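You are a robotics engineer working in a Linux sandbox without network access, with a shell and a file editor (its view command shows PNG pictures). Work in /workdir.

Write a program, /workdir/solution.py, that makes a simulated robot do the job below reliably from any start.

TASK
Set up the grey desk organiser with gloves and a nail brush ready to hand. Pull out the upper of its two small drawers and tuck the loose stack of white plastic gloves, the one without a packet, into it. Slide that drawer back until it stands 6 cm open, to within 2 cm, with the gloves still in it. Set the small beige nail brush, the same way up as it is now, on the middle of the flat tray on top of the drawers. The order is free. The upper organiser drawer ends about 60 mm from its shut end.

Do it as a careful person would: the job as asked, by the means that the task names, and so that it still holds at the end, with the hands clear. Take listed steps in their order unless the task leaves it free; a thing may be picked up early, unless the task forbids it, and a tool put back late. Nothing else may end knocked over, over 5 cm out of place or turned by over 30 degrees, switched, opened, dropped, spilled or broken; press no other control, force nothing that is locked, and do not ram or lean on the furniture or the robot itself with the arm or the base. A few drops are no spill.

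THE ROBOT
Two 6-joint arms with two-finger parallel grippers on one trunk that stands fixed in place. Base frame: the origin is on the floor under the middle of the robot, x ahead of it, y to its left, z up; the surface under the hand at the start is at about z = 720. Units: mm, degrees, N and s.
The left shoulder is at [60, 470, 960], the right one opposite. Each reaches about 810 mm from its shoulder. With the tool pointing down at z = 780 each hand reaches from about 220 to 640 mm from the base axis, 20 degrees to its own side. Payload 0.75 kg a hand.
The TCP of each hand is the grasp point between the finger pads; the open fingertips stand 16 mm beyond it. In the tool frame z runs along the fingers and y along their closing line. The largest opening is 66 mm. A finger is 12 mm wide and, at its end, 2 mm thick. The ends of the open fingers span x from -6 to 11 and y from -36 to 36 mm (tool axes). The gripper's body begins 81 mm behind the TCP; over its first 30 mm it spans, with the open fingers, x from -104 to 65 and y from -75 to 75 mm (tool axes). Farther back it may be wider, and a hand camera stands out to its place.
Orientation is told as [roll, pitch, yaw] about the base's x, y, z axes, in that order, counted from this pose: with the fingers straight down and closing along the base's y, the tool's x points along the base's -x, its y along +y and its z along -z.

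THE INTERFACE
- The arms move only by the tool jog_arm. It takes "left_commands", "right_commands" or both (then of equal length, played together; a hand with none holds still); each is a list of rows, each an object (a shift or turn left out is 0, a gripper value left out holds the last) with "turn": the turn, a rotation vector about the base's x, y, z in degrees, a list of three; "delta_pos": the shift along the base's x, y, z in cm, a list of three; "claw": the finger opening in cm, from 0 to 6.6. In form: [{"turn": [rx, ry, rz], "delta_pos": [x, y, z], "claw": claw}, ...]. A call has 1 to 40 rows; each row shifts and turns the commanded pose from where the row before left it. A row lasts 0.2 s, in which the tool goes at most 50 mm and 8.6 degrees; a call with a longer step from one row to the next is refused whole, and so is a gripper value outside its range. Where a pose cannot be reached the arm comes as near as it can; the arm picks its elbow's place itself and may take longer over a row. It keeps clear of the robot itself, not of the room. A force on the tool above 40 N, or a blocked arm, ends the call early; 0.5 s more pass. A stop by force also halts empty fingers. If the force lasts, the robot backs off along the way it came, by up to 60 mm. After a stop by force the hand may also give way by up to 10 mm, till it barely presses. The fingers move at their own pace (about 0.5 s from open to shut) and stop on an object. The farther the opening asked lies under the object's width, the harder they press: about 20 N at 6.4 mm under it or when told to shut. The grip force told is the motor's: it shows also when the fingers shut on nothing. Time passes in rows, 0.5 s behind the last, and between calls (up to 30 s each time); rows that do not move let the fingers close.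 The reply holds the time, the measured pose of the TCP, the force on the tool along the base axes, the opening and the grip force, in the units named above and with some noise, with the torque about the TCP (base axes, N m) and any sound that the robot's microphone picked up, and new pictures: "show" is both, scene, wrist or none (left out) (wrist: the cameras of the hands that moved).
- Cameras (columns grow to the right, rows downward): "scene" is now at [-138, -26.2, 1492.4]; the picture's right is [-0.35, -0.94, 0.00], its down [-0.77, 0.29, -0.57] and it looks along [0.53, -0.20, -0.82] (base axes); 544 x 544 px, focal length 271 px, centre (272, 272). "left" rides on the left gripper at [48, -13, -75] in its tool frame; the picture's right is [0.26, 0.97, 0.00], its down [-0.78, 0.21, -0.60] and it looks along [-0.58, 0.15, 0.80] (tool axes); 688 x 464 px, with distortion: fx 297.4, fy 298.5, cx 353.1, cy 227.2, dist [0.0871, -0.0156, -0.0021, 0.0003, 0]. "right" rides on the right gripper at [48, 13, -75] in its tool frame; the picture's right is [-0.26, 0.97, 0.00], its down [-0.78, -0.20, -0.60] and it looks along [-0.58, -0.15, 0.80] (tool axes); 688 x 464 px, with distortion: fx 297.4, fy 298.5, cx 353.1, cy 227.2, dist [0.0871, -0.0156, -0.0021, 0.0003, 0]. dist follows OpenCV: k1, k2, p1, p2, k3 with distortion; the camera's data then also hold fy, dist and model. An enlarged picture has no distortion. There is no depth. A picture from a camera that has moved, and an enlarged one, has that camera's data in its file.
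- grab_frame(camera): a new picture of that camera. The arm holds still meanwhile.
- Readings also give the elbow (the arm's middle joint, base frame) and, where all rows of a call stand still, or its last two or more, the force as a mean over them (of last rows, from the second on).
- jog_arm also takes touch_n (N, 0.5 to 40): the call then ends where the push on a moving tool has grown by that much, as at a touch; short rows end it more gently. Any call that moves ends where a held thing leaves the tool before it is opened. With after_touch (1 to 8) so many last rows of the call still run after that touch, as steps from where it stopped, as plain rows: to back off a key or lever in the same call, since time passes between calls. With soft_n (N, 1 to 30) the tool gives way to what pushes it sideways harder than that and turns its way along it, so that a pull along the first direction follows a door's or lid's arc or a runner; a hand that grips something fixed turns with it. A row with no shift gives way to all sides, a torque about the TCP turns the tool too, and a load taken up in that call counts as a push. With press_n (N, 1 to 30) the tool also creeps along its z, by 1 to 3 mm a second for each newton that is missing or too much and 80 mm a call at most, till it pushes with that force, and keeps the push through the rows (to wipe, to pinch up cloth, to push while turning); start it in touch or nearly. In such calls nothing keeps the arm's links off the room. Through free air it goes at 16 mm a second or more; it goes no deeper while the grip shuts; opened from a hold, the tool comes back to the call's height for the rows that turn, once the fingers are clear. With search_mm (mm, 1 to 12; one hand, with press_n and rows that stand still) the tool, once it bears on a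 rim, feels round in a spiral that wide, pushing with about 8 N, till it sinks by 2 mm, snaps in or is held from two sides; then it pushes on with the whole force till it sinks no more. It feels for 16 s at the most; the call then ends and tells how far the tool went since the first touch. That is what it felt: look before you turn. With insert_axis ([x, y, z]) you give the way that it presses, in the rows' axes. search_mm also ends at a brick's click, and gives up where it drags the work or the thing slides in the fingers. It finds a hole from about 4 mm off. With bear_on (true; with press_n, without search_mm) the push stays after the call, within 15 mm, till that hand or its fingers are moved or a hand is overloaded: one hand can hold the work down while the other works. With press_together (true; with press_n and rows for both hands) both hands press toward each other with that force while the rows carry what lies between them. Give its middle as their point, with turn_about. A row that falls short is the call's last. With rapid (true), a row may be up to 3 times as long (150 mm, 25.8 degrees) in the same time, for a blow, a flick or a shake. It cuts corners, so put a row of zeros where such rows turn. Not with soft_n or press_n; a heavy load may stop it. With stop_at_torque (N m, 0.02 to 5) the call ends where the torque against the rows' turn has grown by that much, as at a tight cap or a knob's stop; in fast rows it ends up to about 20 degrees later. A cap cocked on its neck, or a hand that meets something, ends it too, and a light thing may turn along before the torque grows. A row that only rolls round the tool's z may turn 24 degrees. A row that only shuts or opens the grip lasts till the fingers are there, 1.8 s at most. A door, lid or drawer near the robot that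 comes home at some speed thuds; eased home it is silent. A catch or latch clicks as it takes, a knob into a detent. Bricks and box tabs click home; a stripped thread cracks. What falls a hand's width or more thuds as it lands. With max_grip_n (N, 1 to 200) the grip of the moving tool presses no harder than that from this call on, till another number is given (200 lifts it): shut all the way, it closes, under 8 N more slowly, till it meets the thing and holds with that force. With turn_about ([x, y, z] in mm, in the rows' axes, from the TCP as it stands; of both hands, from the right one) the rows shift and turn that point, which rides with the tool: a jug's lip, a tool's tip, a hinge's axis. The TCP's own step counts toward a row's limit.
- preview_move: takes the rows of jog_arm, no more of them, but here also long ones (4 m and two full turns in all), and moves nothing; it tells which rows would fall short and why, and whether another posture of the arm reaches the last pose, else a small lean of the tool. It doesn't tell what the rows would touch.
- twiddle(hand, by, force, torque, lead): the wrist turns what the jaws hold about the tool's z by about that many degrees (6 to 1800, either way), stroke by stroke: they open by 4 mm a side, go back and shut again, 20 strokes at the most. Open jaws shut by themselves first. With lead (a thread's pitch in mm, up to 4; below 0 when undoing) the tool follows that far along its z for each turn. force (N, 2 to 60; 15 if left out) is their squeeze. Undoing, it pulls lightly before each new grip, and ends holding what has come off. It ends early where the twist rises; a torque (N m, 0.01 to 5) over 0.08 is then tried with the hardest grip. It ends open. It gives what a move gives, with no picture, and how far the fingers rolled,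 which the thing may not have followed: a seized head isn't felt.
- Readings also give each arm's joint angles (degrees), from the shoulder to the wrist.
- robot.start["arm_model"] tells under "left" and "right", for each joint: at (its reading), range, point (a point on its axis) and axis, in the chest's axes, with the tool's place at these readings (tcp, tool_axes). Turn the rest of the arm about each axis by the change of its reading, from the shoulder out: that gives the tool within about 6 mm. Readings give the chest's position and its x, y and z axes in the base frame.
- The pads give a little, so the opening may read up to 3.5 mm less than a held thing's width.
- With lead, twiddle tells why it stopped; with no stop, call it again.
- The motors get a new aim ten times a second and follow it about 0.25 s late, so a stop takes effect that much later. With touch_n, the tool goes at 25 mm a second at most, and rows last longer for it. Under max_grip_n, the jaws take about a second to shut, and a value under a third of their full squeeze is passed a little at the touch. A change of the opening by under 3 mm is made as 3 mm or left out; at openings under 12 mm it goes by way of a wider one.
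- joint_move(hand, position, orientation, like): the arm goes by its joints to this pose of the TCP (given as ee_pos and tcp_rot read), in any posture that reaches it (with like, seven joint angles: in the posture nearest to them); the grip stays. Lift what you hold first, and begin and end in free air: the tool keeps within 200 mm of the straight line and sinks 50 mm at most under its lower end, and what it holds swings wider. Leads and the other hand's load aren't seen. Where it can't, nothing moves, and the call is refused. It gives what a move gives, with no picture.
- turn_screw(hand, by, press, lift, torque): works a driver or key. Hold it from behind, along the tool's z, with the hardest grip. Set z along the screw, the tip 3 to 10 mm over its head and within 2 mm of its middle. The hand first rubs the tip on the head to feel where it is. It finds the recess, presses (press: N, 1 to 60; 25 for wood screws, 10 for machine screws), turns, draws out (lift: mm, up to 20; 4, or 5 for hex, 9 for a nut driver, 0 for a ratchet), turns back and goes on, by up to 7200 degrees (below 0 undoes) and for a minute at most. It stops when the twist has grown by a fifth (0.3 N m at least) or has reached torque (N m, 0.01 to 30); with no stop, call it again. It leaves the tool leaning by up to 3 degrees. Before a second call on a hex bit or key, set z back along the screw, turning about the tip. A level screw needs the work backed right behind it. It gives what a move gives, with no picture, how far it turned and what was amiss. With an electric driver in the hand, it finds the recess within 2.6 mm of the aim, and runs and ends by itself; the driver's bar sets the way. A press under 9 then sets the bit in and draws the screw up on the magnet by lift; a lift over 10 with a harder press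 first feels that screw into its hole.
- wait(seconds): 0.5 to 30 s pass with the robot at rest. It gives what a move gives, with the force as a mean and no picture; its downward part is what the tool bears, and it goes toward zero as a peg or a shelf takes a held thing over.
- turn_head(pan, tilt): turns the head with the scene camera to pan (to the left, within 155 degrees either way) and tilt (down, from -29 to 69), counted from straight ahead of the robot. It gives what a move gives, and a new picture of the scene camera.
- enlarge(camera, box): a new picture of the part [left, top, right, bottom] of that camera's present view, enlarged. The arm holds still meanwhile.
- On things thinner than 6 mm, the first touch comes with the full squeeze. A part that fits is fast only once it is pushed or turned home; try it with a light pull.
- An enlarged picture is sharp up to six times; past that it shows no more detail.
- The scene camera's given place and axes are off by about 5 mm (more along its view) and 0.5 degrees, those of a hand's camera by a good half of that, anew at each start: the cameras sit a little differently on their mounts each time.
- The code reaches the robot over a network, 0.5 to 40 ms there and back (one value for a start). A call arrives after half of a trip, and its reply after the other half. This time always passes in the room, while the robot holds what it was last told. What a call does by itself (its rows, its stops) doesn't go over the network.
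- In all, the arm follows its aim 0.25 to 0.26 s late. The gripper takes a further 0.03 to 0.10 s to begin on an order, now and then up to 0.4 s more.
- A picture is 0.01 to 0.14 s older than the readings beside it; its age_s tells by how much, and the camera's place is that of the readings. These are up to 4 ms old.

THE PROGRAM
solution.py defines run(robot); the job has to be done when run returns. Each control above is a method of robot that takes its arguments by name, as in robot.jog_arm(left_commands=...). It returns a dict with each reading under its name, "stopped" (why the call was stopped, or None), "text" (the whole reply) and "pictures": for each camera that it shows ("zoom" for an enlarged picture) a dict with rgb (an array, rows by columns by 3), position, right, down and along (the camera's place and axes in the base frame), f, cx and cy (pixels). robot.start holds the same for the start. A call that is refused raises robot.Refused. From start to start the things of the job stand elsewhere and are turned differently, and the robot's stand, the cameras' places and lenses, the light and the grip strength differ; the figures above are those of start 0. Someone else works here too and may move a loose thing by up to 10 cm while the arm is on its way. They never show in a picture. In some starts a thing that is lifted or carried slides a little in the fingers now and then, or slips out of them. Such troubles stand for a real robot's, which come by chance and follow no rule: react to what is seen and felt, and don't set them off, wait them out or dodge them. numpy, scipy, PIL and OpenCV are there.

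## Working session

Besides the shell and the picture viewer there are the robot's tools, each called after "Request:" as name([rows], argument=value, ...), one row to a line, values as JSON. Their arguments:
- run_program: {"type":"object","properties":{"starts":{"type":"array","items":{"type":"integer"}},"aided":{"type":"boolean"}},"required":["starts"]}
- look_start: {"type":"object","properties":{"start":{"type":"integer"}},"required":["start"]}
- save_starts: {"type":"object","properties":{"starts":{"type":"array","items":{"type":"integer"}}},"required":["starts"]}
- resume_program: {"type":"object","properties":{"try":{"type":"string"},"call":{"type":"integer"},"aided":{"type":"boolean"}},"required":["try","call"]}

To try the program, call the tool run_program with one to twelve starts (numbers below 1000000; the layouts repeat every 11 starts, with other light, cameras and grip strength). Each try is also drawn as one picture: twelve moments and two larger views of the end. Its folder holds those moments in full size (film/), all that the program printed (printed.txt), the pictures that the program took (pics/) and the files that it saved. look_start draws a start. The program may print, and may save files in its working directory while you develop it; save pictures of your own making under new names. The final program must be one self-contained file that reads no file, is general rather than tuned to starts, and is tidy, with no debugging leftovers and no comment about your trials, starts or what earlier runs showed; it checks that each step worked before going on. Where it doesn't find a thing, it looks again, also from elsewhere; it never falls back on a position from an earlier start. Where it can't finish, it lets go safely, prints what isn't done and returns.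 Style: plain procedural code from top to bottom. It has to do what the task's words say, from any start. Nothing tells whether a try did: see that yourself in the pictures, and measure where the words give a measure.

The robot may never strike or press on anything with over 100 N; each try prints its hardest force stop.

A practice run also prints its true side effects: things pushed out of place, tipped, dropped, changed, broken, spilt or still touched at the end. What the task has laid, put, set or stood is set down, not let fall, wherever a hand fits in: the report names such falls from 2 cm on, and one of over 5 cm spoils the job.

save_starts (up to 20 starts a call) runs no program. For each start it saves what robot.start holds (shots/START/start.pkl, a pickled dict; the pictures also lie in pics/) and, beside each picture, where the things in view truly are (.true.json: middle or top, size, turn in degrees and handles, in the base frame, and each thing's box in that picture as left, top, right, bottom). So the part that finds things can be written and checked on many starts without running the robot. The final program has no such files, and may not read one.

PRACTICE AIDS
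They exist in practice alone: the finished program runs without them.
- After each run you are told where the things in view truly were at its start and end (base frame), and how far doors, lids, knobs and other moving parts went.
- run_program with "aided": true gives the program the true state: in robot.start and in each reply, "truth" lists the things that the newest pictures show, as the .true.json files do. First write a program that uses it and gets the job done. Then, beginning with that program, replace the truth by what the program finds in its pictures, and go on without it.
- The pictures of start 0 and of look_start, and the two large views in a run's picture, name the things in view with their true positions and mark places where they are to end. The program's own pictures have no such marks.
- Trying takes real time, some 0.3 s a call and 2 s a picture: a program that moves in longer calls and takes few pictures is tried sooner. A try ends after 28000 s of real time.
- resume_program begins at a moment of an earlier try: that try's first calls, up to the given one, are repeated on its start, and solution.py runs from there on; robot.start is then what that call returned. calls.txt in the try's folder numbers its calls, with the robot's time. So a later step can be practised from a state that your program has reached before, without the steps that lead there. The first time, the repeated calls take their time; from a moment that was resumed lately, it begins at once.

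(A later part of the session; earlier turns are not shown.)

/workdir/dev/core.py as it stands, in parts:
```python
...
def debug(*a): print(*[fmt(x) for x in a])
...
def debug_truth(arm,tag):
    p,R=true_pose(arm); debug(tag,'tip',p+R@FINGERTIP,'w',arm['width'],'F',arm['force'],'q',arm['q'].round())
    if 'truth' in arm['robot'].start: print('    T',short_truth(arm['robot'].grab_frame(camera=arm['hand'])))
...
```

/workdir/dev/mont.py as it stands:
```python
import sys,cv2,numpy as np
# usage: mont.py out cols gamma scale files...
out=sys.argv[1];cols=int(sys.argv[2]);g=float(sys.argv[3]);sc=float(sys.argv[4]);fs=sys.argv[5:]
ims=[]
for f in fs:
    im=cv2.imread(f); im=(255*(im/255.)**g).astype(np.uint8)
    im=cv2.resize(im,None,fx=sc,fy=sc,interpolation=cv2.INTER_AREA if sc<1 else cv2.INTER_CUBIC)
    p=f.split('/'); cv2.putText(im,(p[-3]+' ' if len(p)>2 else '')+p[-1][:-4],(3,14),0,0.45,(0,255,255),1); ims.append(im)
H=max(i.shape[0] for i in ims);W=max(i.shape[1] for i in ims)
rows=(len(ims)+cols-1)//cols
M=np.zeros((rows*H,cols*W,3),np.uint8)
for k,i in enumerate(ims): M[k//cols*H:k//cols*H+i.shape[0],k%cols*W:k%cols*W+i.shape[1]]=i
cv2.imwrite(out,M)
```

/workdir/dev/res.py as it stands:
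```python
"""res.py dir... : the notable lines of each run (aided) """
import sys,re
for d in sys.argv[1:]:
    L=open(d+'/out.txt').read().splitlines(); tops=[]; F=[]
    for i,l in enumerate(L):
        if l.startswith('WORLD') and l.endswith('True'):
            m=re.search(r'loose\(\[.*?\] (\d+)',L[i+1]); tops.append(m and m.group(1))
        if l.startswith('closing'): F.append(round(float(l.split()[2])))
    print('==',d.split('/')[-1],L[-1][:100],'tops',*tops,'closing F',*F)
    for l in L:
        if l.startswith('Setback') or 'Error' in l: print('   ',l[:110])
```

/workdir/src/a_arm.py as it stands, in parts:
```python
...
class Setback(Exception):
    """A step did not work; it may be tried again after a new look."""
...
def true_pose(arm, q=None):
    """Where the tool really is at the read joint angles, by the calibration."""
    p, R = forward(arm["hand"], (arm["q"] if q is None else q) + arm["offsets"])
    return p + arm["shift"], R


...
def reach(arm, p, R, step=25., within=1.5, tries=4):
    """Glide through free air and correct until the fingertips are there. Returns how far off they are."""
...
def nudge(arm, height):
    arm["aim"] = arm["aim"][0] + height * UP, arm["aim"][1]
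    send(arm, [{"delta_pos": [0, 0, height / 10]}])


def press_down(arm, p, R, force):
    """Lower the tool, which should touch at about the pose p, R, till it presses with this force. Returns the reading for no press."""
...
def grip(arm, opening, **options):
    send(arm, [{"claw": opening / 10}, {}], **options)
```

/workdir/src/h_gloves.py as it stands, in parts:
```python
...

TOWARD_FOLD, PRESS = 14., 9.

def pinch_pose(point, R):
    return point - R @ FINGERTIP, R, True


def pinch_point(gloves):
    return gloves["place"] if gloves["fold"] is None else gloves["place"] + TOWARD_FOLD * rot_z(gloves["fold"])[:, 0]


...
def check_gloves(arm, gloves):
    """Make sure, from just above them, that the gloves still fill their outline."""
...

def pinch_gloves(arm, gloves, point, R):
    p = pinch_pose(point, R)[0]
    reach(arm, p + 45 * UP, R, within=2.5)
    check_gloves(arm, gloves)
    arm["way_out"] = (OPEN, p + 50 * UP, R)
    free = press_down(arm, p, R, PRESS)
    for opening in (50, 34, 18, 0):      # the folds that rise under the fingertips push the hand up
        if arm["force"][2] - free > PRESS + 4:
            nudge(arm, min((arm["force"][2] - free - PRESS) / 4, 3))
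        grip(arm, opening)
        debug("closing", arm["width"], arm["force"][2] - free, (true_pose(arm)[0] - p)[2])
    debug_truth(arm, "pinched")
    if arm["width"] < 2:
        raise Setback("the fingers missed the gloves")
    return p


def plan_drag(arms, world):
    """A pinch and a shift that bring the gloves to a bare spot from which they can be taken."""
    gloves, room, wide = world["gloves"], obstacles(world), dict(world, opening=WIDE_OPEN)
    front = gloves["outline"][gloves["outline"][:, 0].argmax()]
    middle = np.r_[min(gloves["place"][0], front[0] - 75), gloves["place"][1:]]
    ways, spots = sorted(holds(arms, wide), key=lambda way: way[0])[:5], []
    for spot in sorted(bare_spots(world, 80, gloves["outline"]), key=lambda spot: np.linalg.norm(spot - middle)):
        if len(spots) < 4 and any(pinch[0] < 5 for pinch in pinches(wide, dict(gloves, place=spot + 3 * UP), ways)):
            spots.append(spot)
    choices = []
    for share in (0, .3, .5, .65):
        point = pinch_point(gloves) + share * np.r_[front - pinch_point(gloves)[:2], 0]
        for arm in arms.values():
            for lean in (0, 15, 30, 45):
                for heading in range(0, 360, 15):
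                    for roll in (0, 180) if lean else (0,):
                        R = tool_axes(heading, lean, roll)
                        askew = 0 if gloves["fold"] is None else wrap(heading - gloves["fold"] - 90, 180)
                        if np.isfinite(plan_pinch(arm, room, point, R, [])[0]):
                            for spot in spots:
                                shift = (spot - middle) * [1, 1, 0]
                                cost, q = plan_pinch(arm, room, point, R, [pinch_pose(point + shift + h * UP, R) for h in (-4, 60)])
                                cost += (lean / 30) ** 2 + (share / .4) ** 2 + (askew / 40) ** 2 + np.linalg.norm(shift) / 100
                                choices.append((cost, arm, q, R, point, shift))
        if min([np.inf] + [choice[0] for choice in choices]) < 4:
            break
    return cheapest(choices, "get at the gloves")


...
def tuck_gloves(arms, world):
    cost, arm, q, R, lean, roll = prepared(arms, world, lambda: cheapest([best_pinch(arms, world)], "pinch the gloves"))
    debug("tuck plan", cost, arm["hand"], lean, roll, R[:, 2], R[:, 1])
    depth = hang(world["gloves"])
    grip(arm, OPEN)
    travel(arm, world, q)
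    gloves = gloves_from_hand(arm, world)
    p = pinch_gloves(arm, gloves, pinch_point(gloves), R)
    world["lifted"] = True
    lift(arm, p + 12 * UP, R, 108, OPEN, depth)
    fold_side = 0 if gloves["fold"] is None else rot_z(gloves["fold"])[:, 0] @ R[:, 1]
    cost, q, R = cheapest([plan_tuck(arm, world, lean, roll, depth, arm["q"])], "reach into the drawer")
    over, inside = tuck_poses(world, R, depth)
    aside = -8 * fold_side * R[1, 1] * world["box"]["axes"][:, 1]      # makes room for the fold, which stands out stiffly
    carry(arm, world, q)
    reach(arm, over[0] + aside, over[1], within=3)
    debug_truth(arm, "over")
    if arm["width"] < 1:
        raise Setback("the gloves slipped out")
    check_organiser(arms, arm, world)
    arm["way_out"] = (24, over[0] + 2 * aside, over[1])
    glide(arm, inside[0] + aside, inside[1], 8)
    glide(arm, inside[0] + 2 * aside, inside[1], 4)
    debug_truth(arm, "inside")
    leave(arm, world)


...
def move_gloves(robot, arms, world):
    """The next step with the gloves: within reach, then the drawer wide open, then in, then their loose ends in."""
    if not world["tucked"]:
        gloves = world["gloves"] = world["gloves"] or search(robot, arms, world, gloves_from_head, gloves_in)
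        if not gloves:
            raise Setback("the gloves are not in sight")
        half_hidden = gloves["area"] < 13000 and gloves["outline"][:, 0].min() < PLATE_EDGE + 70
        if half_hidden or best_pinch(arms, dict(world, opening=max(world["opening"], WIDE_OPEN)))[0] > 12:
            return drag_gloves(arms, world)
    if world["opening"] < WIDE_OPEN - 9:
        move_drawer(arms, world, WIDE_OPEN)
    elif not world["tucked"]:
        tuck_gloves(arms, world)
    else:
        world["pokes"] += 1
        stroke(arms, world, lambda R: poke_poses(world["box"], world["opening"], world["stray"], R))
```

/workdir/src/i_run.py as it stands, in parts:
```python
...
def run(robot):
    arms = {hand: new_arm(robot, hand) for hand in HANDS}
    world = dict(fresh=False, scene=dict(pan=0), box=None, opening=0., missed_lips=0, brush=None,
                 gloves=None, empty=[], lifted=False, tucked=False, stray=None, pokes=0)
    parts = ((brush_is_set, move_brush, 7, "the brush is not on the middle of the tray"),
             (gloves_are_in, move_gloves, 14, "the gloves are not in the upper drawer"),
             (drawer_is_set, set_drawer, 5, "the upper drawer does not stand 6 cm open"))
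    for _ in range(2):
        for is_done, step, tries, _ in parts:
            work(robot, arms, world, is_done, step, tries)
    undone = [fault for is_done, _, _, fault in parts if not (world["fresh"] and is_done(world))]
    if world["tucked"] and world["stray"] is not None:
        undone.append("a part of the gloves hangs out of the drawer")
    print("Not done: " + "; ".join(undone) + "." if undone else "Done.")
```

View /tmp/m.png

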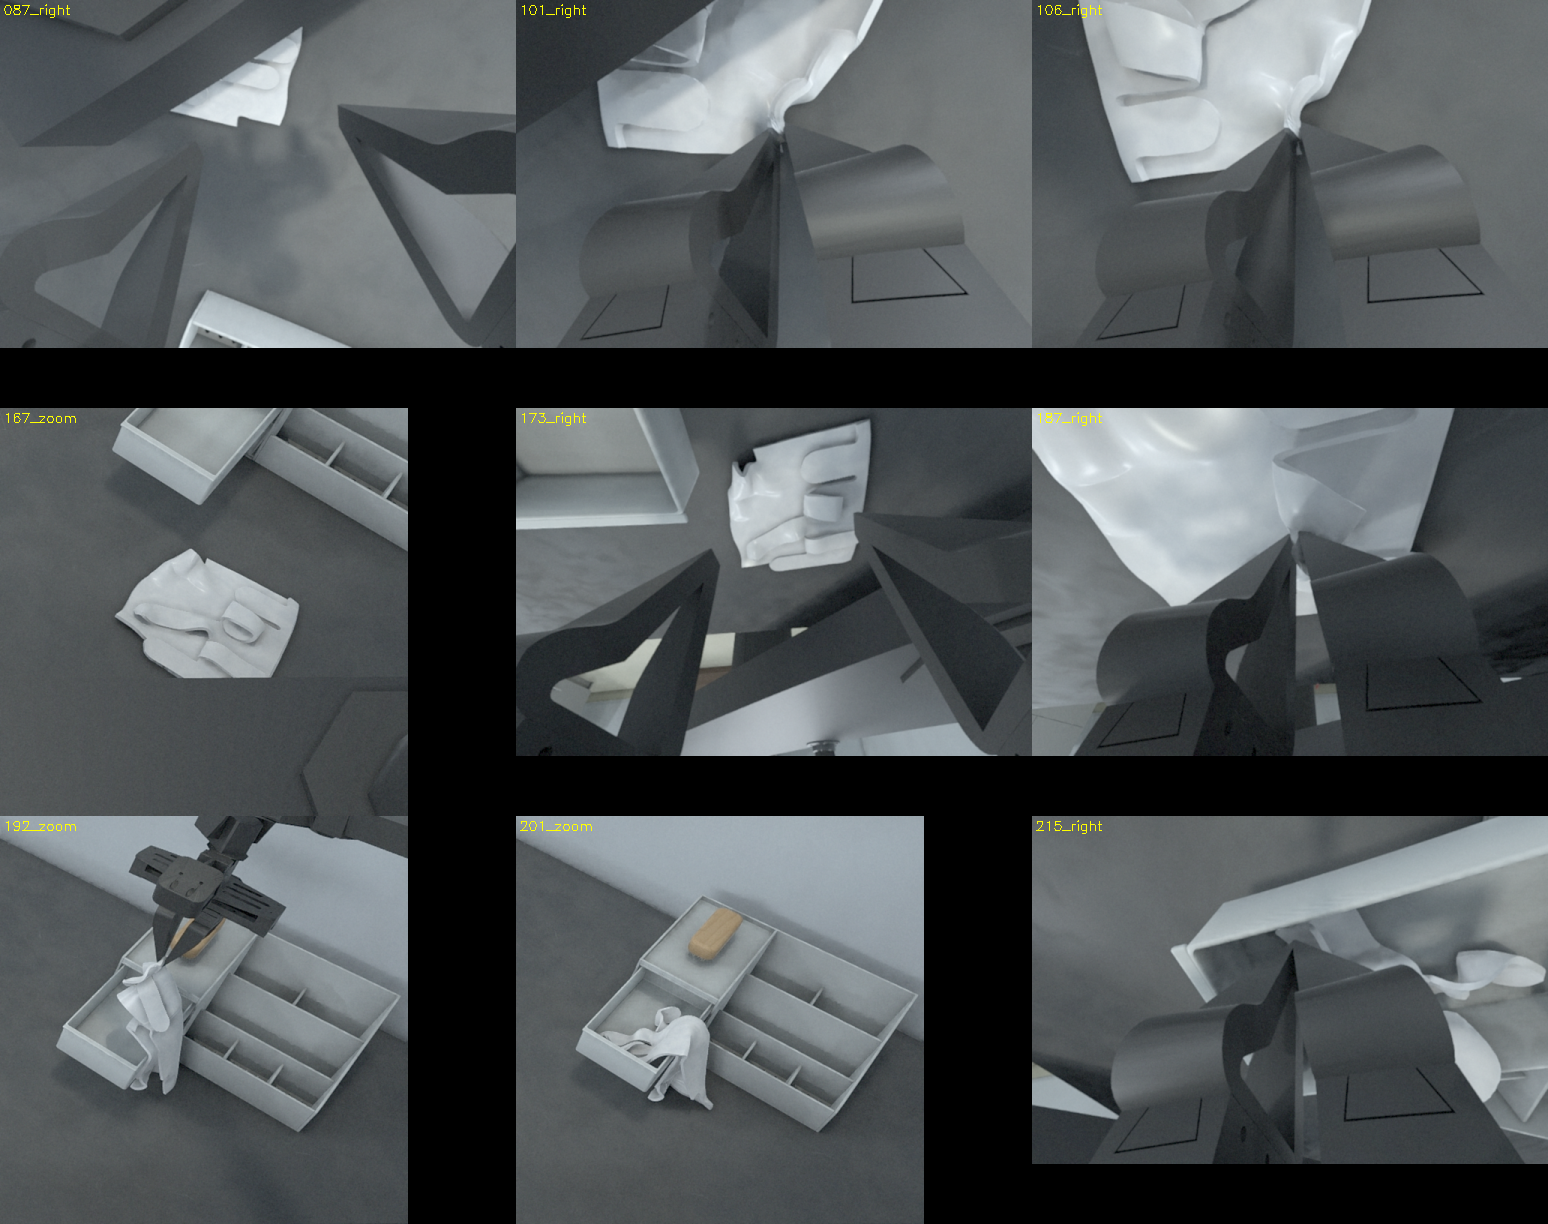

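```bash
cd /workdir/runs; for d in 038_start116 038_start138 034_start61 036_start105; do echo $d; ls $d/pics | grep png | tr '\n' ' '; echo; done
```

```text
038_start116
000_left.png 000_right.png 000_scene.png 007_scene.png 008_zoom.png 009_zoom.png 016_right.png 019_right.png 023_right.png 027_right.png 030_right.png 038_right.png 041_right.png 046_right.png 048_right.png 052_zoom.png 054_right.png 066_right.png 072_scene.png 073_zoom.png 074_zoom.png 076_scene.png 077_scene.png 078_scene.png 082_right.png 090_right.png 093_right.png 105_right.png 110_right.png 115_scene.png 116_zoom.png 117_zoom.png 118_zoom.png 127_right.png 135_right.png 138_right.png 145_scene.png 146_zoom.png 147_zoom.png 148_zoom.png 155_zoom.png 158_right.png 166_scene.png 167_zoom.png 168_zoom.png 169_zoom.png 175_right.png 178_right.png 189_right.png 193_right.png 194_zoom.png 198_right.png 202_scene.png 203_zoom.png 204_zoom.png 209_zoom.png 213_right.png 218_scene.png 219_zoom.png 220_zoom.png 
038_start138
000_left.png 000_right.png 000_scene.png 006_scene.png 007_zoom.png 008_zoom.png 015_right.png 018_right.png 022_right.png 027_right.png 030_right.png 035_right.png 039_right.png 043_right.png 046_right.png 050_zoom.png 052_right.png 064_right.png 070_scene.png 071_zoom.png 072_zoom.png 074_scene.png 075_scene.png 076_scene.png 080_right.png 087_right.png 091_right.png 105_scene.png 106_zoom.png 107_zoom.png 109_scene.png 110_scene.png 111_scene.png 115_right.png 122_right.png 126_right.png 139_scene.png 140_zoom.png 141_zoom.png 143_scene.png 144_scene.png 145_scene.png 149_right.png 156_right.png 159_right.png 170_right.png 174_right.png 180_scene.png 181_zoom.png 182_zoom.png 183_zoom.png 192_right.png 201_right.png 204_right.png 211_scene.png 212_zoom.png 213_zoom.png 214_zoom.png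 220_zoom.png 224_right.png 231_scene.png 232_zoom.png 233_zoom.png 234_zoom.png 239_right.png 242_right.png 252_right.png 257_right.png 258_zoom.png 261_right.png 265_scene.png 266_zoom.png 267_zoom.png 274_zoom.png 278_right.png 285_scene.png 286_zoom.png 287_zoom.png 
034_start61
000_left.png 000_right.png 000_scene.png 007_scene.png 008_zoom.png 009_zoom.png 016_right.png 019_right.png 023_right.png 027_right.png 030_right.png 035_right.png 044_right.png 047_right.png 052_right.png 057_zoom.png 059_right.png 063_right.png 069_scene.png 070_zoom.png 071_zoom.png 073_scene.png 074_scene.png 075_scene.png 079_right.png 086_right.png 091_right.png 104_scene.png 105_zoom.png 106_zoom.png 108_scene.png 109_scene.png 110_scene.png 114_right.png 121_right.png 125_right.png 132_right.png 137_right.png 143_scene.png 144_zoom.png 145_zoom.png 146_zoom.png 155_right.png 164_right.png 166_right.png 174_scene.png 175_zoom.png 176_zoom.png 177_zoom.png 184_zoom.png 187_right.png 195_scene.png 196_zoom.png 197_zoom.png 198_zoom.png 203_right.png 207_right.png 214_right.png 224_right.png 225_zoom.png 227_right.png 234_scene.png 235_zoom.png 236_zoom.png 241_zoom.png 245_right.png 250_scene.png 251_zoom.png 252_zoom.png 
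036_start105
000_left.png 000_right.png 000_scene.png 007_scene.png 008_zoom.png 009_zoom.png 014_right.png 018_right.png 022_right.png 025_right.png 029_right.png 036_right.png 040_right.png 046_right.png 050_zoom.png 052_right.png 064_scene.png 065_zoom.png 066_zoom.png 067_scene.png 068_scene.png 069_scene.png 072_right.png 078_right.png 082_right.png 095_scene.png 096_zoom.png 097_zoom.png 098_scene.png 099_scene.png 100_scene.png 103_right.png 109_right.png 112_right.png 127_scene.png 128_zoom.png 129_zoom.png 130_zoom.png 138_right.png 154_scene.png 155_zoom.png 156_zoom.png 157_zoom.png 162_zoom.png 171_scene.png 172_zoom.png 173_zoom.png 174_zoom.png 179_right.png 183_right.png 193_zoom.png 200_scene.png 201_zoom.png 202_zoom.png 208_zoom.png 218_scene.png 219_zoom.png 220_zoom.png 227_zoom.png 238_scene.png 239_zoom.png 240_zoom.png 244_zoom.png 252_scene.png 253_zoom.png 254_zoom.png 
```

```bash
cd /workdir/runs; python /workdir/dev/mont.py /tmp/m.png 4 0.6 0.56 038_start116/pics/{093_right,105_right,110_right,118_zoom}.png 038_start138/pics/{159_right,170_right,174_right,183_zoom}.png 034_start61/pics/{125_right,132_right,137_right,146_zoom}.png 038_start127/pics/{082_right,090_right}.png 036_start105/pics/{112_right,130_zoom}.png
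```

```text
(no output)
```

View /tmp/m.png

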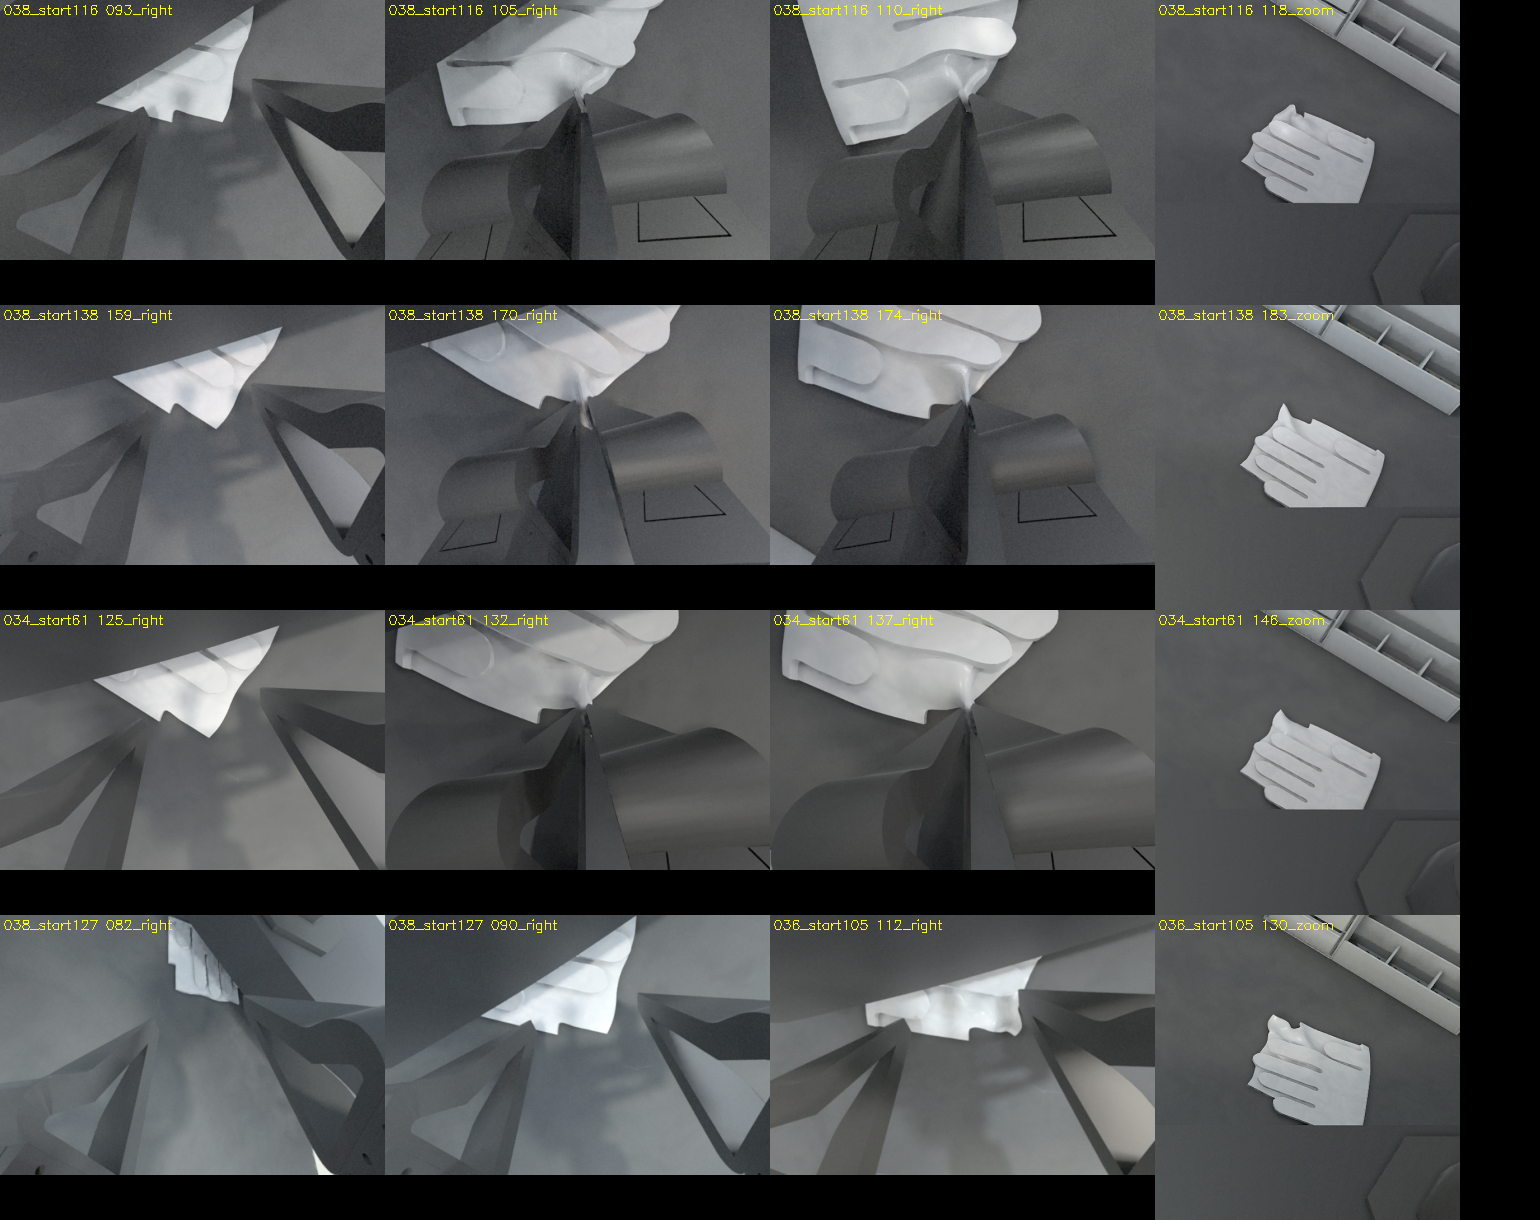

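```bash
cd /workdir/runs; sed -n 76,118p 038_start138/calls.txt | cut -c1-260; ls 038_start138
```

```text
76 94.1 s jog_arm
77 95.1 s wait
78 95.1 s grab_frame
79 96.2 s jog_arm
80 97.5 s jog_arm
81 98.8 s jog_arm
82 99.5 s jog_arm
83 100.2 s jog_arm
84 101.3 s jog_arm
85 102.8 s jog_arm
86 103.9 s jog_arm
87 105.4 s jog_arm
88 106.8 s joint_move
89 108.1 s joint_move
90 109.1 s turn_head
91 109.1 s enlarge
92 111.8 s enlarge
93 113.0 s wait
94 114.5 s turn_head
95 116.5 s turn_head
96 118.2 s turn_head
97 119.8 s joint_move
98 121.3 s joint_move
99 122.3 s wait
100 122.3 s grab_frame
101 124.8 s jog_arm
102 126.2 s joint_move
103 127.5 s joint_move
104 128.8 s joint_move
105 129.8 s wait
106 129.8 s grab_frame
107 131.2 s jog_arm
108 132.2 s wait
109 132.2 s grab_frame
110 133.3 s jog_arm
111 134.6 s jog_arm
112 135.9 s jog_arm
113 136.6 s jog_arm
114 137.3 s jog_arm
115 138.0 s jog_arm
116 138.8 s jog_arm
117 139.7 s jog_arm
118 141.2 s jog_arm
calls.txt
film
film.png
fit01.png
fit02.png
fit03.png
fit04.png
fit05.png
fit06.png
out.txt
pics
printed.txt
solution.py
```

```bash
cd /workdir; python - <<'E'
p='src/h_gloves.py'; s=open(p).read()
a=s.index('def pinch_gloves'); b=s.index('def plan_drag')
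s=s[:a]+'''def pinch_gloves(arm, gloves, point, R):
    """Pinch up a ridge at this point, or else, lightly, a corner."""
    p, corner = pinch_pose(point, R)[0], cv2.pointPolygonTest(gloves["outline"], point[:2].tolist(), True) < 22
    press, openings = (3.5, (36, 18, 0)) if corner else (9., (OPEN, 50, 34, 18, 0))
    reach(arm, p + 45 * UP, R, within=2.5)
    check_gloves(arm, gloves)
    grip(arm, openings[0])
    arm["way_out"] = (openings[0], p + 50 * UP, R)
    free = press_down(arm, p, R, press)
    for opening in openings[1:]:      # the folds that rise under the fingertips push the hand up
        if arm["force"][2] - free > press + 4:
            nudge(arm, min((arm["force"][2] - free - press) / 4, 3))
        grip(arm, opening)
        debug("closing", arm["width"], arm["force"][2] - free, (true_pose(arm)[0] - p)[2])
    debug_truth(arm, "pinched")
    if arm["width"] < 2:
        raise Setback("the fingers missed the gloves")
    return p


'''+s[b:]
s=s.replace('TOWARD_FOLD, PRESS = 14., 9.','TOWARD_FOLD, BOTH_HALVES = 14., 5.')
s=s.replace('''    p = pinch_gloves(arm, gloves, pinch_point(gloves), R)
    world["lifted"] = True
''','''    p = pinch_gloves(arm, gloves, pinch_point(gloves), R)
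    if arm["width"] < BOTH_HALVES and not gloves["unfolded"]:
        world["thin_pinches"] += 1
        raise Setback("the fingers caught only the gloves' upper half")
    world["lifted"] = True
''')
s=s.replace('''        half_hidden = gloves''','''        if gloves["fold"] is not None:
            gloves["fold"] += 180 * world["thin_pinches"]
        half_hidden = gloves''')
open(p,'w').write(s)
p='src/i_run.py'; s=open(p).read()
s=s.replace('gloves=None, empty=[]','gloves=None, thin_pinches=0, empty=[]')
open(p,'w').write(s)
E
grep -n "PRESS" src/*.py
```

```text
(no output)
```

Request:
run_program(starts=[127,138,105,61,149,160], aided=true)

```text
start 127: the program ran to its end; ended at 260 s after 199 calls; force stops 0; side effects: none; picture: runs/039_start127/film.png
truly, at the start (base frame, mm): upper organiser drawer middle [578.0, -525.0, 789.0], slid to 0.0 (shut 0.0, open 145.0); loose stack of plastic gloves middle [132.0, -475.0, 723.0], its own corners [[139.0, -388.0, 722.0], [43.0, -479.0, 723.0], [149.0, -571.0, 723.0], [227.0, -465.0, 722.0]], 100% lying open; nail brush middle [426.0, -303.0, 737.0], turned 138.0 degrees; top tray of the organiser top [582.0, -528.0, 826.0], turned -135.0 degrees; glue stick middle [197.0, -935.0, 768.0], turned -115.0 degrees; pen middle [112.0, -904.0, 725.0], turned -139.0 degrees; pen middle [87.0, -886.0, 725.0], turned -129.0 degrees; marker pen middle [129.0, -936.0, 729.0], turned -132.0 degrees; lid middle [223.0, -1064.0, 810.0], turned -175.0 degrees; eraser middle [141.0, -983.0, 726.0], turned -143.0 degrees; antiseptic tube middle [173.0, -1029.0, 776.0], turned -165.0 degrees; pill bottle middle [223.0, -1064.0, 768.0], turned -175.0 degrees
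truly, at the end (base frame, mm): upper organiser drawer middle [536.0, -484.0, 789.0], slid to 58.9 (shut 0.0, open 145.0); loose stack of plastic gloves middle [533.0, -459.0, 793.0], its own corners [[498.0, -433.0, 782.0], [464.0, -440.0, 782.0], [572.0, -523.0, 782.0], [587.0, -484.0, 783.0]], 59% lying open; upper drawer top [536.0, -485.0, 778.0], turned -135.0 degrees; nail brush middle [583.0, -526.0, 843.0], turned 136.0 degrees; top tray of the organiser top [581.0, -529.0, 826.0], turned -135.0 degrees
truly, parts that move: upper organiser drawer slides from 0 (shut) to 145 (open) mm: 0 at the start, 0 to 142.5 on the way, 58.9 at the end; lower organiser drawer slides from 0 (shut) to 145 (open) mm: 0 at the start, 0 to 0 on the way, 0 at the end

start 138: the program ran to its end; ended at 252 s after 196 calls; force stops 0; side effects: none; picture: runs/039_start138/film.png
truly, at the start (base frame, mm): upper organiser drawer middle [578.0, -525.0, 789.0], slid to 0.0 (shut 0.0, open 145.0); nail brush middle [426.0, -303.0, 737.0], turned 138.0 degrees; top tray of the organiser top [582.0, -528.0, 826.0], turned -135.0 degrees; desk organiser middle [520.0, -590.0, 776.0], turned -135.0 degrees; lower organiser drawer middle [578.0, -525.0, 739.0], slid to 0.0 (shut 0.0, open 145.0)
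truly, at the end (base frame, mm): upper organiser drawer middle [535.0, -483.0, 789.0], slid to 60.5 (shut 0.0, open 145.0); loose stack of plastic gloves middle [529.0, -462.0, 792.0], its own corners [[490.0, -476.0, 782.0], [456.0, -446.0, 789.0], [558.0, -536.0, 782.0], [591.0, -489.0, 789.0]], 68% lying open; upper drawer top [536.0, -484.0, 778.0], turned -135.0 degrees; nail brush middle [584.0, -532.0, 843.0], turned 136.0 degrees; top tray of the organiser top [581.0, -529.0, 826.0], turned -135.0 degrees
truly, parts that move: upper organiser drawer slides from 0 (shut) to 145 (open) mm: 0 at the start, 0 to 140.2 on the way, 60.5 at the end; lower organiser drawer slides from 0 (shut) to 145 (open) mm: 0 at the start, 0 to 0 on the way, 0 at the end

start 105: the program ran to its end; ended at 500 s after 392 calls; force stops 0; side effects: nail brush tipped; nail brush was let fall 4 cm into its place; picture: runs/039_start105/film.png
truly, at the start (base frame, mm): upper organiser drawer middle [578.0, -525.0, 789.0], slid to 0.0 (shut 0.0, open 145.0); nail brush middle [426.0, -303.0, 737.0], turned 138.0 degrees; top tray of the organiser top [582.0, -528.0, 826.0], turned -135.0 degrees; desk organiser middle [520.0, -590.0, 776.0], turned -135.0 degrees; lower organiser drawer middle [578.0, -525.0, 739.0], slid to 0.0 (shut 0.0, open 145.0)
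truly, at the end (base frame, mm): upper organiser drawer middle [535.0, -480.0, 789.0], slid to 63.8 (shut 0.0, open 145.0); loose stack of plastic gloves middle [529.0, -462.0, 792.0], its own corners [[526.0, -409.0, 782.0], [455.0, -443.0, 788.0], [538.0, -547.0, 784.0], [601.0, -485.0, 793.0]], 77% lying open; upper drawer top [536.0, -481.0, 778.0], turned -136.0 degrees; nail brush middle [477.0, -247.0, 737.0], turned 139.0 degrees; top tray of the organiser top [583.0, -530.0, 826.0], turned -136.0 degrees
truly, parts that move: upper organiser drawer slides from 0 (shut) to 145 (open) mm: 0 at the start, 0 to 145 on the way, 63.8 at the end; lower organiser drawer slides from 0 (shut) to 145 (open) mm: 0 at the start, 0 to 0.3 on the way, 0.3 at the end

start 61: the program ran to its end; ended at 257 s after 200 calls; force stops 0; side effects: none; picture: runs/039_start61/film.png
truly, at the start (base frame, mm): upper organiser drawer middle [578.0, -525.0, 789.0], slid to 0.0 (shut 0.0, open 145.0); loose stack of plastic gloves middle [132.0, -475.0, 723.0], its own corners [[139.0, -388.0, 722.0], [43.0, -479.0, 723.0], [149.0, -571.0, 723.0], [227.0, -465.0, 722.0]], 100% lying open; nail brush middle [426.0, -303.0, 737.0], turned 138.0 degrees; top tray of the organiser top [582.0, -528.0, 826.0], turned -135.0 degrees; glue stick middle [197.0, -935.0, 768.0], turned -115.0 degrees; pen middle [112.0, -904.0, 725.0], turned -139.0 degrees; pen middle [87.0, -886.0, 725.0], turned -129.0 degrees; marker pen middle [129.0, -936.0, 729.0], turned -132.0 degrees; lid middle [223.0, -1064.0, 810.0], turned -175.0 degrees; antiseptic tube middle [173.0, -1029.0, 776.0], turned -165.0 degrees; eraser middle [141.0, -983.0, 726.0], turned -143.0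 degrees; pill bottle middle [223.0, -1064.0, 768.0], turned -175.0 degrees
truly, at the end (base frame, mm): upper organiser drawer middle [536.0, -484.0, 789.0], slid to 60.5 (shut 0.0, open 145.0); loose stack of plastic gloves middle [531.0, -470.0, 791.0], its own corners [[524.0, -469.0, 781.0], [462.0, -446.0, 787.0], [573.0, -526.0, 786.0], [576.0, -537.0, 782.0]], 72% lying open; upper drawer top [537.0, -485.0, 778.0], turned -135.0 degrees; nail brush middle [585.0, -534.0, 843.0], turned 135.0 degrees; top tray of the organiser top [582.0, -530.0, 826.0], turned -135.0 degrees
truly, parts that move: upper organiser drawer slides from 0 (shut) to 145 (open) mm: 0 at the start, 0 to 141 on the way, 60.5 at the end; lower organiser drawer slides from 0 (shut) to 145 (open) mm: 0 at the start, 0 to 0.3 on the way, 0.2 at the end

start 149: the program ran to its end; ended at 248 s after 187 calls; force stops 0; side effects: none; picture: runs/039_start149/film.png
truly, at the start (base frame, mm): upper organiser drawer middle [578.0, -525.0, 789.0], slid to 0.0 (shut 0.0, open 145.0); nail brush middle [426.0, -303.0, 737.0], turned 138.0 degrees; top tray of the organiser top [582.0, -528.0, 826.0], turned -135.0 degrees; desk organiser middle [520.0, -590.0, 776.0], turned -135.0 degrees
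truly, at the end (base frame, mm): upper organiser drawer middle [533.0, -481.0, 789.0], slid to 62.7 (shut 0.0, open 145.0); loose stack of plastic gloves middle [530.0, -465.0, 792.0], its own corners [[524.0, -418.0, 782.0], [457.0, -439.0, 782.0], [539.0, -549.0, 782.0], [605.0, -490.0, 793.0]], 78% lying open; upper drawer top [534.0, -481.0, 778.0], turned -135.0 degrees; nail brush middle [580.0, -527.0, 843.0], turned 136.0 degrees; top tray of the organiser top [581.0, -528.0, 826.0], turned -135.0 degrees
truly, parts that move: upper organiser drawer slides from 0 (shut) to 145 (open) mm: 0 at the start, 0 to 145 on the way, 62.7 at the end; lower organiser drawer slides from 0 (shut) to 145 (open) mm: 0 at the start, 0 to 0 on the way, 0 at the end

start 160: the program ran to its end; ended at 256 s after 201 calls; force stops 0; side effects: none; picture: runs/039_start160/film.png
truly, at the start (base frame, mm): upper organiser drawer middle [578.0, -525.0, 789.0], slid to 0.0 (shut 0.0, open 145.0); loose stack of plastic gloves middle [132.0, -475.0, 723.0], its own corners [[139.0, -388.0, 722.0], [43.0, -479.0, 723.0], [149.0, -571.0, 723.0], [227.0, -465.0, 722.0]], 100% lying open; nail brush middle [426.0, -303.0, 737.0], turned 138.0 degrees; top tray of the organiser top [582.0, -528.0, 826.0], turned -135.0 degrees; glue stick middle [197.0, -935.0, 768.0], turned -115.0 degrees; pen middle [112.0, -904.0, 725.0], turned -139.0 degrees; pen middle [87.0, -886.0, 725.0], turned -129.0 degrees; marker pen middle [129.0, -936.0, 729.0], turned -132.0 degrees; lid middle [223.0, -1064.0, 810.0], turned -175.0 degrees; antiseptic tube middle [173.0, -1029.0, 776.0], turned -165.0 degrees; eraser middle [141.0, -983.0, 726.0], turned -143.0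 degrees; pill bottle middle [223.0, -1064.0, 768.0], turned -175.0 degrees
truly, at the end (base frame, mm): upper organiser drawer middle [534.0, -482.0, 789.0], slid to 58.2 (shut 0.0, open 145.0); loose stack of plastic gloves middle [526.0, -464.0, 791.0], its own corners [[529.0, -414.0, 782.0], [447.0, -456.0, 791.0], [545.0, -549.0, 786.0], [597.0, -481.0, 783.0]], 85% lying open; upper drawer top [535.0, -482.0, 778.0], turned -135.0 degrees; nail brush middle [577.0, -523.0, 843.0], turned 136.0 degrees; top tray of the organiser top [579.0, -526.0, 826.0], turned -135.0 degrees
truly, parts that move: upper organiser drawer slides from 0 (shut) to 145 (open) mm: 0 at the start, 0 to 145 on the way, 58.2 at the end; lower organiser drawer slides from 0 (shut) to 145 (open) mm: 0 at the start, 0 to 0.1 on the way, 0.1 at the end
```

```bash
cd /workdir; python dev/res.py runs/039_*; grep -v "^fit\|^calibrated" runs/039_start105/out.txt | cut -c1-230 | head -50
```

```text
== 039_start105 Not done: the brush is not on the middle of the tray. tops 820 820 820 820 820 820 820 820 820 closing F 3 4 11 10 10 9
    Setback: the right arm was stopped: stopped in row 8 (right hand): the held thing left the tool; the commanded
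    Setback: the brush is not where it was
    Setback: the brush is not where it was
    Setback: the brush is not where it was
    Setback: the brush is not where it was
    Setback: the brush is not where it was
    Setback: the brush is not where it was
    Setback: the brush is not where it was
    Setback: the brush is not where it was
    Setback: the brush is not where it was
    Setback: the brush is not where it was
    Setback: the brush is not where it was
    Setback: the brush is not where it was
    Setback: the brush is not where it was
== 039_start127 Done. tops 817 817 closing F 0 1 7 7 7 8
== 039_start138 Done. tops 828 828 closing F 6 6 9 6 6 6
== 039_start149 Done. tops 833 833 closing F 5 5 11 10 8 11
== 039_start160 Done. tops 827 827 closing F 5 6 7 8 6 6
== 039_start61 Done. tops 815 815 closing F 3 5 9 11 10 11
WORLD [521.8,-445.5,720.] -44.95 op 2.00 brush ([-177.9,48.2,0.] 139.09 0.96) gloves None False
    t 16.3 upper(0.00) nail ([426,-303,737] 138.00 0)
brush plan 0.23 right [0.,0.,25.] [0.,0.,-1.] {place:[586.9,-510.5,826.] yaw:135.05 cost:0.00}
brush from hand {place:[432.,-285.4,720.] yaw:138.35 overlap:0.98} {place:[429.9,-285.7,720.] yaw:139.09 overlap:0.96}
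brush from hand {place:[432.7,-285.6,720.] yaw:137.99 overlap:0.98} {place:[432.,-285.4,720.] yaw:138.35 overlap:0.98}
gripped tip [434.9,-285.5,730.2] w 35.00 F [-0.2,-0.4,5.3] q [26.,32.,110.,-1.,35.,-111.]
    T desk ([520,-590,776] -135.00) upper(0.00) nail ([428,-301,737] 138.00 0)
in hand [0.1,-1.2,-0.3,-0.3] 0.99
Setback: the right arm was stopped: stopped in row 8 (right hand): the held thing left the tool; the commanded pose is now the measured one
WORLD [522.,-445.5,720.] -45.07 op 2.00 brush None gloves None False
    t 66.5 upper(0.00) nail ([477,-247,737] 139.00 180)
brush plan 0.21 right [0.,0.,25.] [0.,0.,-1.] {place:[587.,-510.6,826.] yaw:134.93 cost:0.00}
brush from hand None {place:[453.9,-221.7,720.] yaw:138.47 overlap:0.53}
Setback: the brush is not where it was
WORLD [521.3,-445.,720.] -44.88 op 1.00 brush ([-193.7,118.7,0.] 139.95 0.55) gloves None False
    t 86.5 upper(0.00) nail ([477,-247,737] 139.00 180)
brush plan 0.26 right [0.,0.,25.] [-0.21,0.,-0.98] {place:[586.5,-509.9,826.] yaw:135.12 cost:0.00}
brush from hand {place:[482.9,-230.6,720.] yaw:139.65 overlap:0.66} {place:[467.8,-224.2,720.] yaw:139.95 overlap:0.55}
brush from hand None {place:[482.9,-230.6,720.] yaw:139.65 overlap:0.66}
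Setback: the brush is not where it was
WORLD [522.,-445.4,720.] -45.10 op 2.00 brush None gloves None False
    t 102.9 upper(0.00) nail ([477,-247,737] 139.00 180)
brush plan 0.28 right [0.,0.,25.] [-0.21,0.,-0.98] {place:[586.9,-510.5,826.] yaw:134.90 cost:0.00}
brush from hand None {place:[478.5,-233.3,720.] yaw:143.66 overlap:0.52}
Setback: the brush is not where it was
WORLD [521.8,-445.2,720.] -44.95 op 2.00 brush ([-194.5,118.4,0.] 139.92 0.56) gloves None False
    t 123.0 upper(0.00) nail ([477,-247,737] 139.00 180)
brush plan 0.50 right [0.,0.,25.] [-0.41,0.,-0.91] {place:[586.9,-510.2,826.] yaw:135.05 cost:0.00}
brush from hand {place:[477.5,-224.4,720.] yaw:133.87 overlap:0.55} {place:[467.8,-224.,720.] yaw:139.92 overlap:0.56}
brush from hand None {place:[477.5,-224.4,720.] yaw:133.87 overlap:0.55}
Setback: the brush is not where it was
WORLD [521.6,-445.2,720.] -44.99 op 1.00 brush ([-194.7,118.3,0.] 139.92 0.56) gloves None False
    t 139.2 upper(0.00) nail ([477,-247,737] 139.00 180)
brush plan 0.54 right [0.,0.,25.] [-0.41,0.,-0.91] {place:[586.7,-510.2,826.] yaw:135.01 cost:0.00}
brush from hand None {place:[467.6,-223.9,720.] yaw:139.92 overlap:0.56}
Setback: the brush is not where it was
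WORLD [522.3,-445.6,720.] -45.09 op 2.00 brush None gloves None False
    t 156.7 upper(0.00) nail ([477,-247,737] 139.00 180)
brush plan 0.88 right [0.,0.,25.] [-0.59,0.,-0.81] {place:[587.3,-510.8,826.] yaw:134.91 cost:0.00}
brush from hand None {place:[454.4,-223.3,720.] yaw:140.70 overlap:0.50}
Setback: the brush is not where it was
WORLD [521.8,-445.2,720.] -45.06 op 2.00 brush ([-194.5,117.6,0.] 139.98 0.55) gloves None False
    t 176.3 upper(0.00) nail ([477,-247,737] 139.00 180)
drag plan 6.35 right [209.4,-451.2,723.] [-0.5,0.,-0.87] [0.,1.,0.] [141.4,87.,-0.]
gloves from hand ([190.3,-459.9,723.] 5571.65 None) [175.7,-467.,723.]
gloves fill 26046 0.93 0.91
pressed 3.93 5.60
closing 17.70 2.80 3.51
closing 3.70 3.60 3.31
pinched tip [210.7,-450.5,726.3] w 3.70 F [-3.2,0.4,11.7] q [0.,26.,142.,-0.,40.,1.]
```

```bash
cd /workdir/runs/039_start105; ls pics | grep png | head -30 | tr '\n' ' '; sed -n 34,56p calls.txt | tr '\n' ';'; grep -B3 "held thing" ../03[45]_*/out.txt | cut -c1-200
```

```text
000_left.png 000_right.png 000_scene.png 007_scene.png 008_zoom.png 009_zoom.png 016_right.png 019_right.png 023_right.png 027_right.png 030_right.png 038_right.png 041_right.png 047_right.png 049_right.png 054_scene.png 055_zoom.png 056_zoom.png 058_scene.png 059_zoom.png 060_zoom.png 061_scene.png 062_zoom.png 063_scene.png 069_right.png 072_scene.png 073_zoom.png 074_zoom.png 081_right.png 085_right.png 34 49.6 s grab_frame;35 50.9 s jog_arm;36 52.8 s jog_arm;37 53.5 s jog_arm;38 54.7 s jog_arm;39 54.7 s grab_frame;40 55.7 s wait;41 55.8 s grab_frame;42 58.5 s jog_arm;43 60.0 s joint_move;44 61.4 s joint_move;45 62.4 s turn_head;46 62.5 s enlarge;47 65.2 s enlarge;48 66.5 s wait;49 68.0 s turn_head;50 68.1 s enlarge;51 68.3 s enlarge;52 70.7 s turn_head;53 70.7 s enlarge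;54 72.4 s turn_head;55 74.4 s jog_arm;56 75.9 s joint_move;../034_start62/out.txt-brush from hand {place:[573.6,249.1,720.] yaw:21.78 overlap:0.99} {place:[573.8,249.4,720.] yaw:22.02 overlap:0.98}
../034_start62/out.txt-gripped tip [565.,244.4,734.8] w 35.30 F [-6.4,4.8,5.4] q [35.,46.,99.,-99.,30.,-48.]
../034_start62/out.txt-    T desk ([656,50,776] -90.00) upper(0.00) nail ([585,251,738] 12.00 4) loose([329,-143,723] 726.00 [272,-76,722,270,-209,723,409,-199,723,389,-68,722])
../034_start62/out.txt:Setback: the left arm was stopped: stopped in row 5 (left hand): the held thing left the tool; the commanded pose is now the measured one
--
../034_start62/out.txt-brush from hand {place:[576.5,242.9,720.] yaw:9.32 overlap:0.98} {place:[576.4,242.6,720.] yaw:8.90 overlap:0.97}
../034_start62/out.txt-gripped tip [566.5,238.2,736.1] w 35.00 F [-10.9,7.4,6.7] q [31.,45.,103.,-123.,23.,-37.]
../034_start62/out.txt-    T desk ([656,50,776] -90.00) upper(0.00) nail ([582,240,737] -6.00 0) loose([329,-143,723] 726.00 [272,-76,722,270,-209,723,409,-199,723,389,-68,722])
../034_start62/out.txt:Setback: the left arm was stopped: stopped (left hand): the held thing left the tool; the commanded pose is now the measured one
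--
../035_start69/out.txt-brush from hand {place:[238.,211.7,720.] yaw:161.56 overlap:0.97} {place:[237.6,211.9,720.] yaw:161.63 overlap:0.98}
../035_start69/out.txt-gripped tip [250.8,206.8,734.6] w 34.80 F [-8.4,9.8,6.9] q [45.,44.,97.,15.,72.,18.]
../035_start69/out.txt-    T desk ([550,-103,776] -90.00) upper(0.00) nail ([245,206,737] -19.00 0) loose([279,-393,723] 726.00 [222,-326,722,220,-459,723,359,-449,723,339,-318,722])
../035_start69/out.txt:Setback: the left arm was stopped: stopped in row 8 (left hand): the held thing left the tool; the commanded pose is now the measured one
```

```bash
cd /workdir/runs/039_start105/pics; python /workdir/dev/mont.py /tmp/m.png 3 0.6 0.7 041_right.png 049_right.png 056_zoom.png 069_right.png 081_right.png 085_right.png
```

```text
(no output)
```

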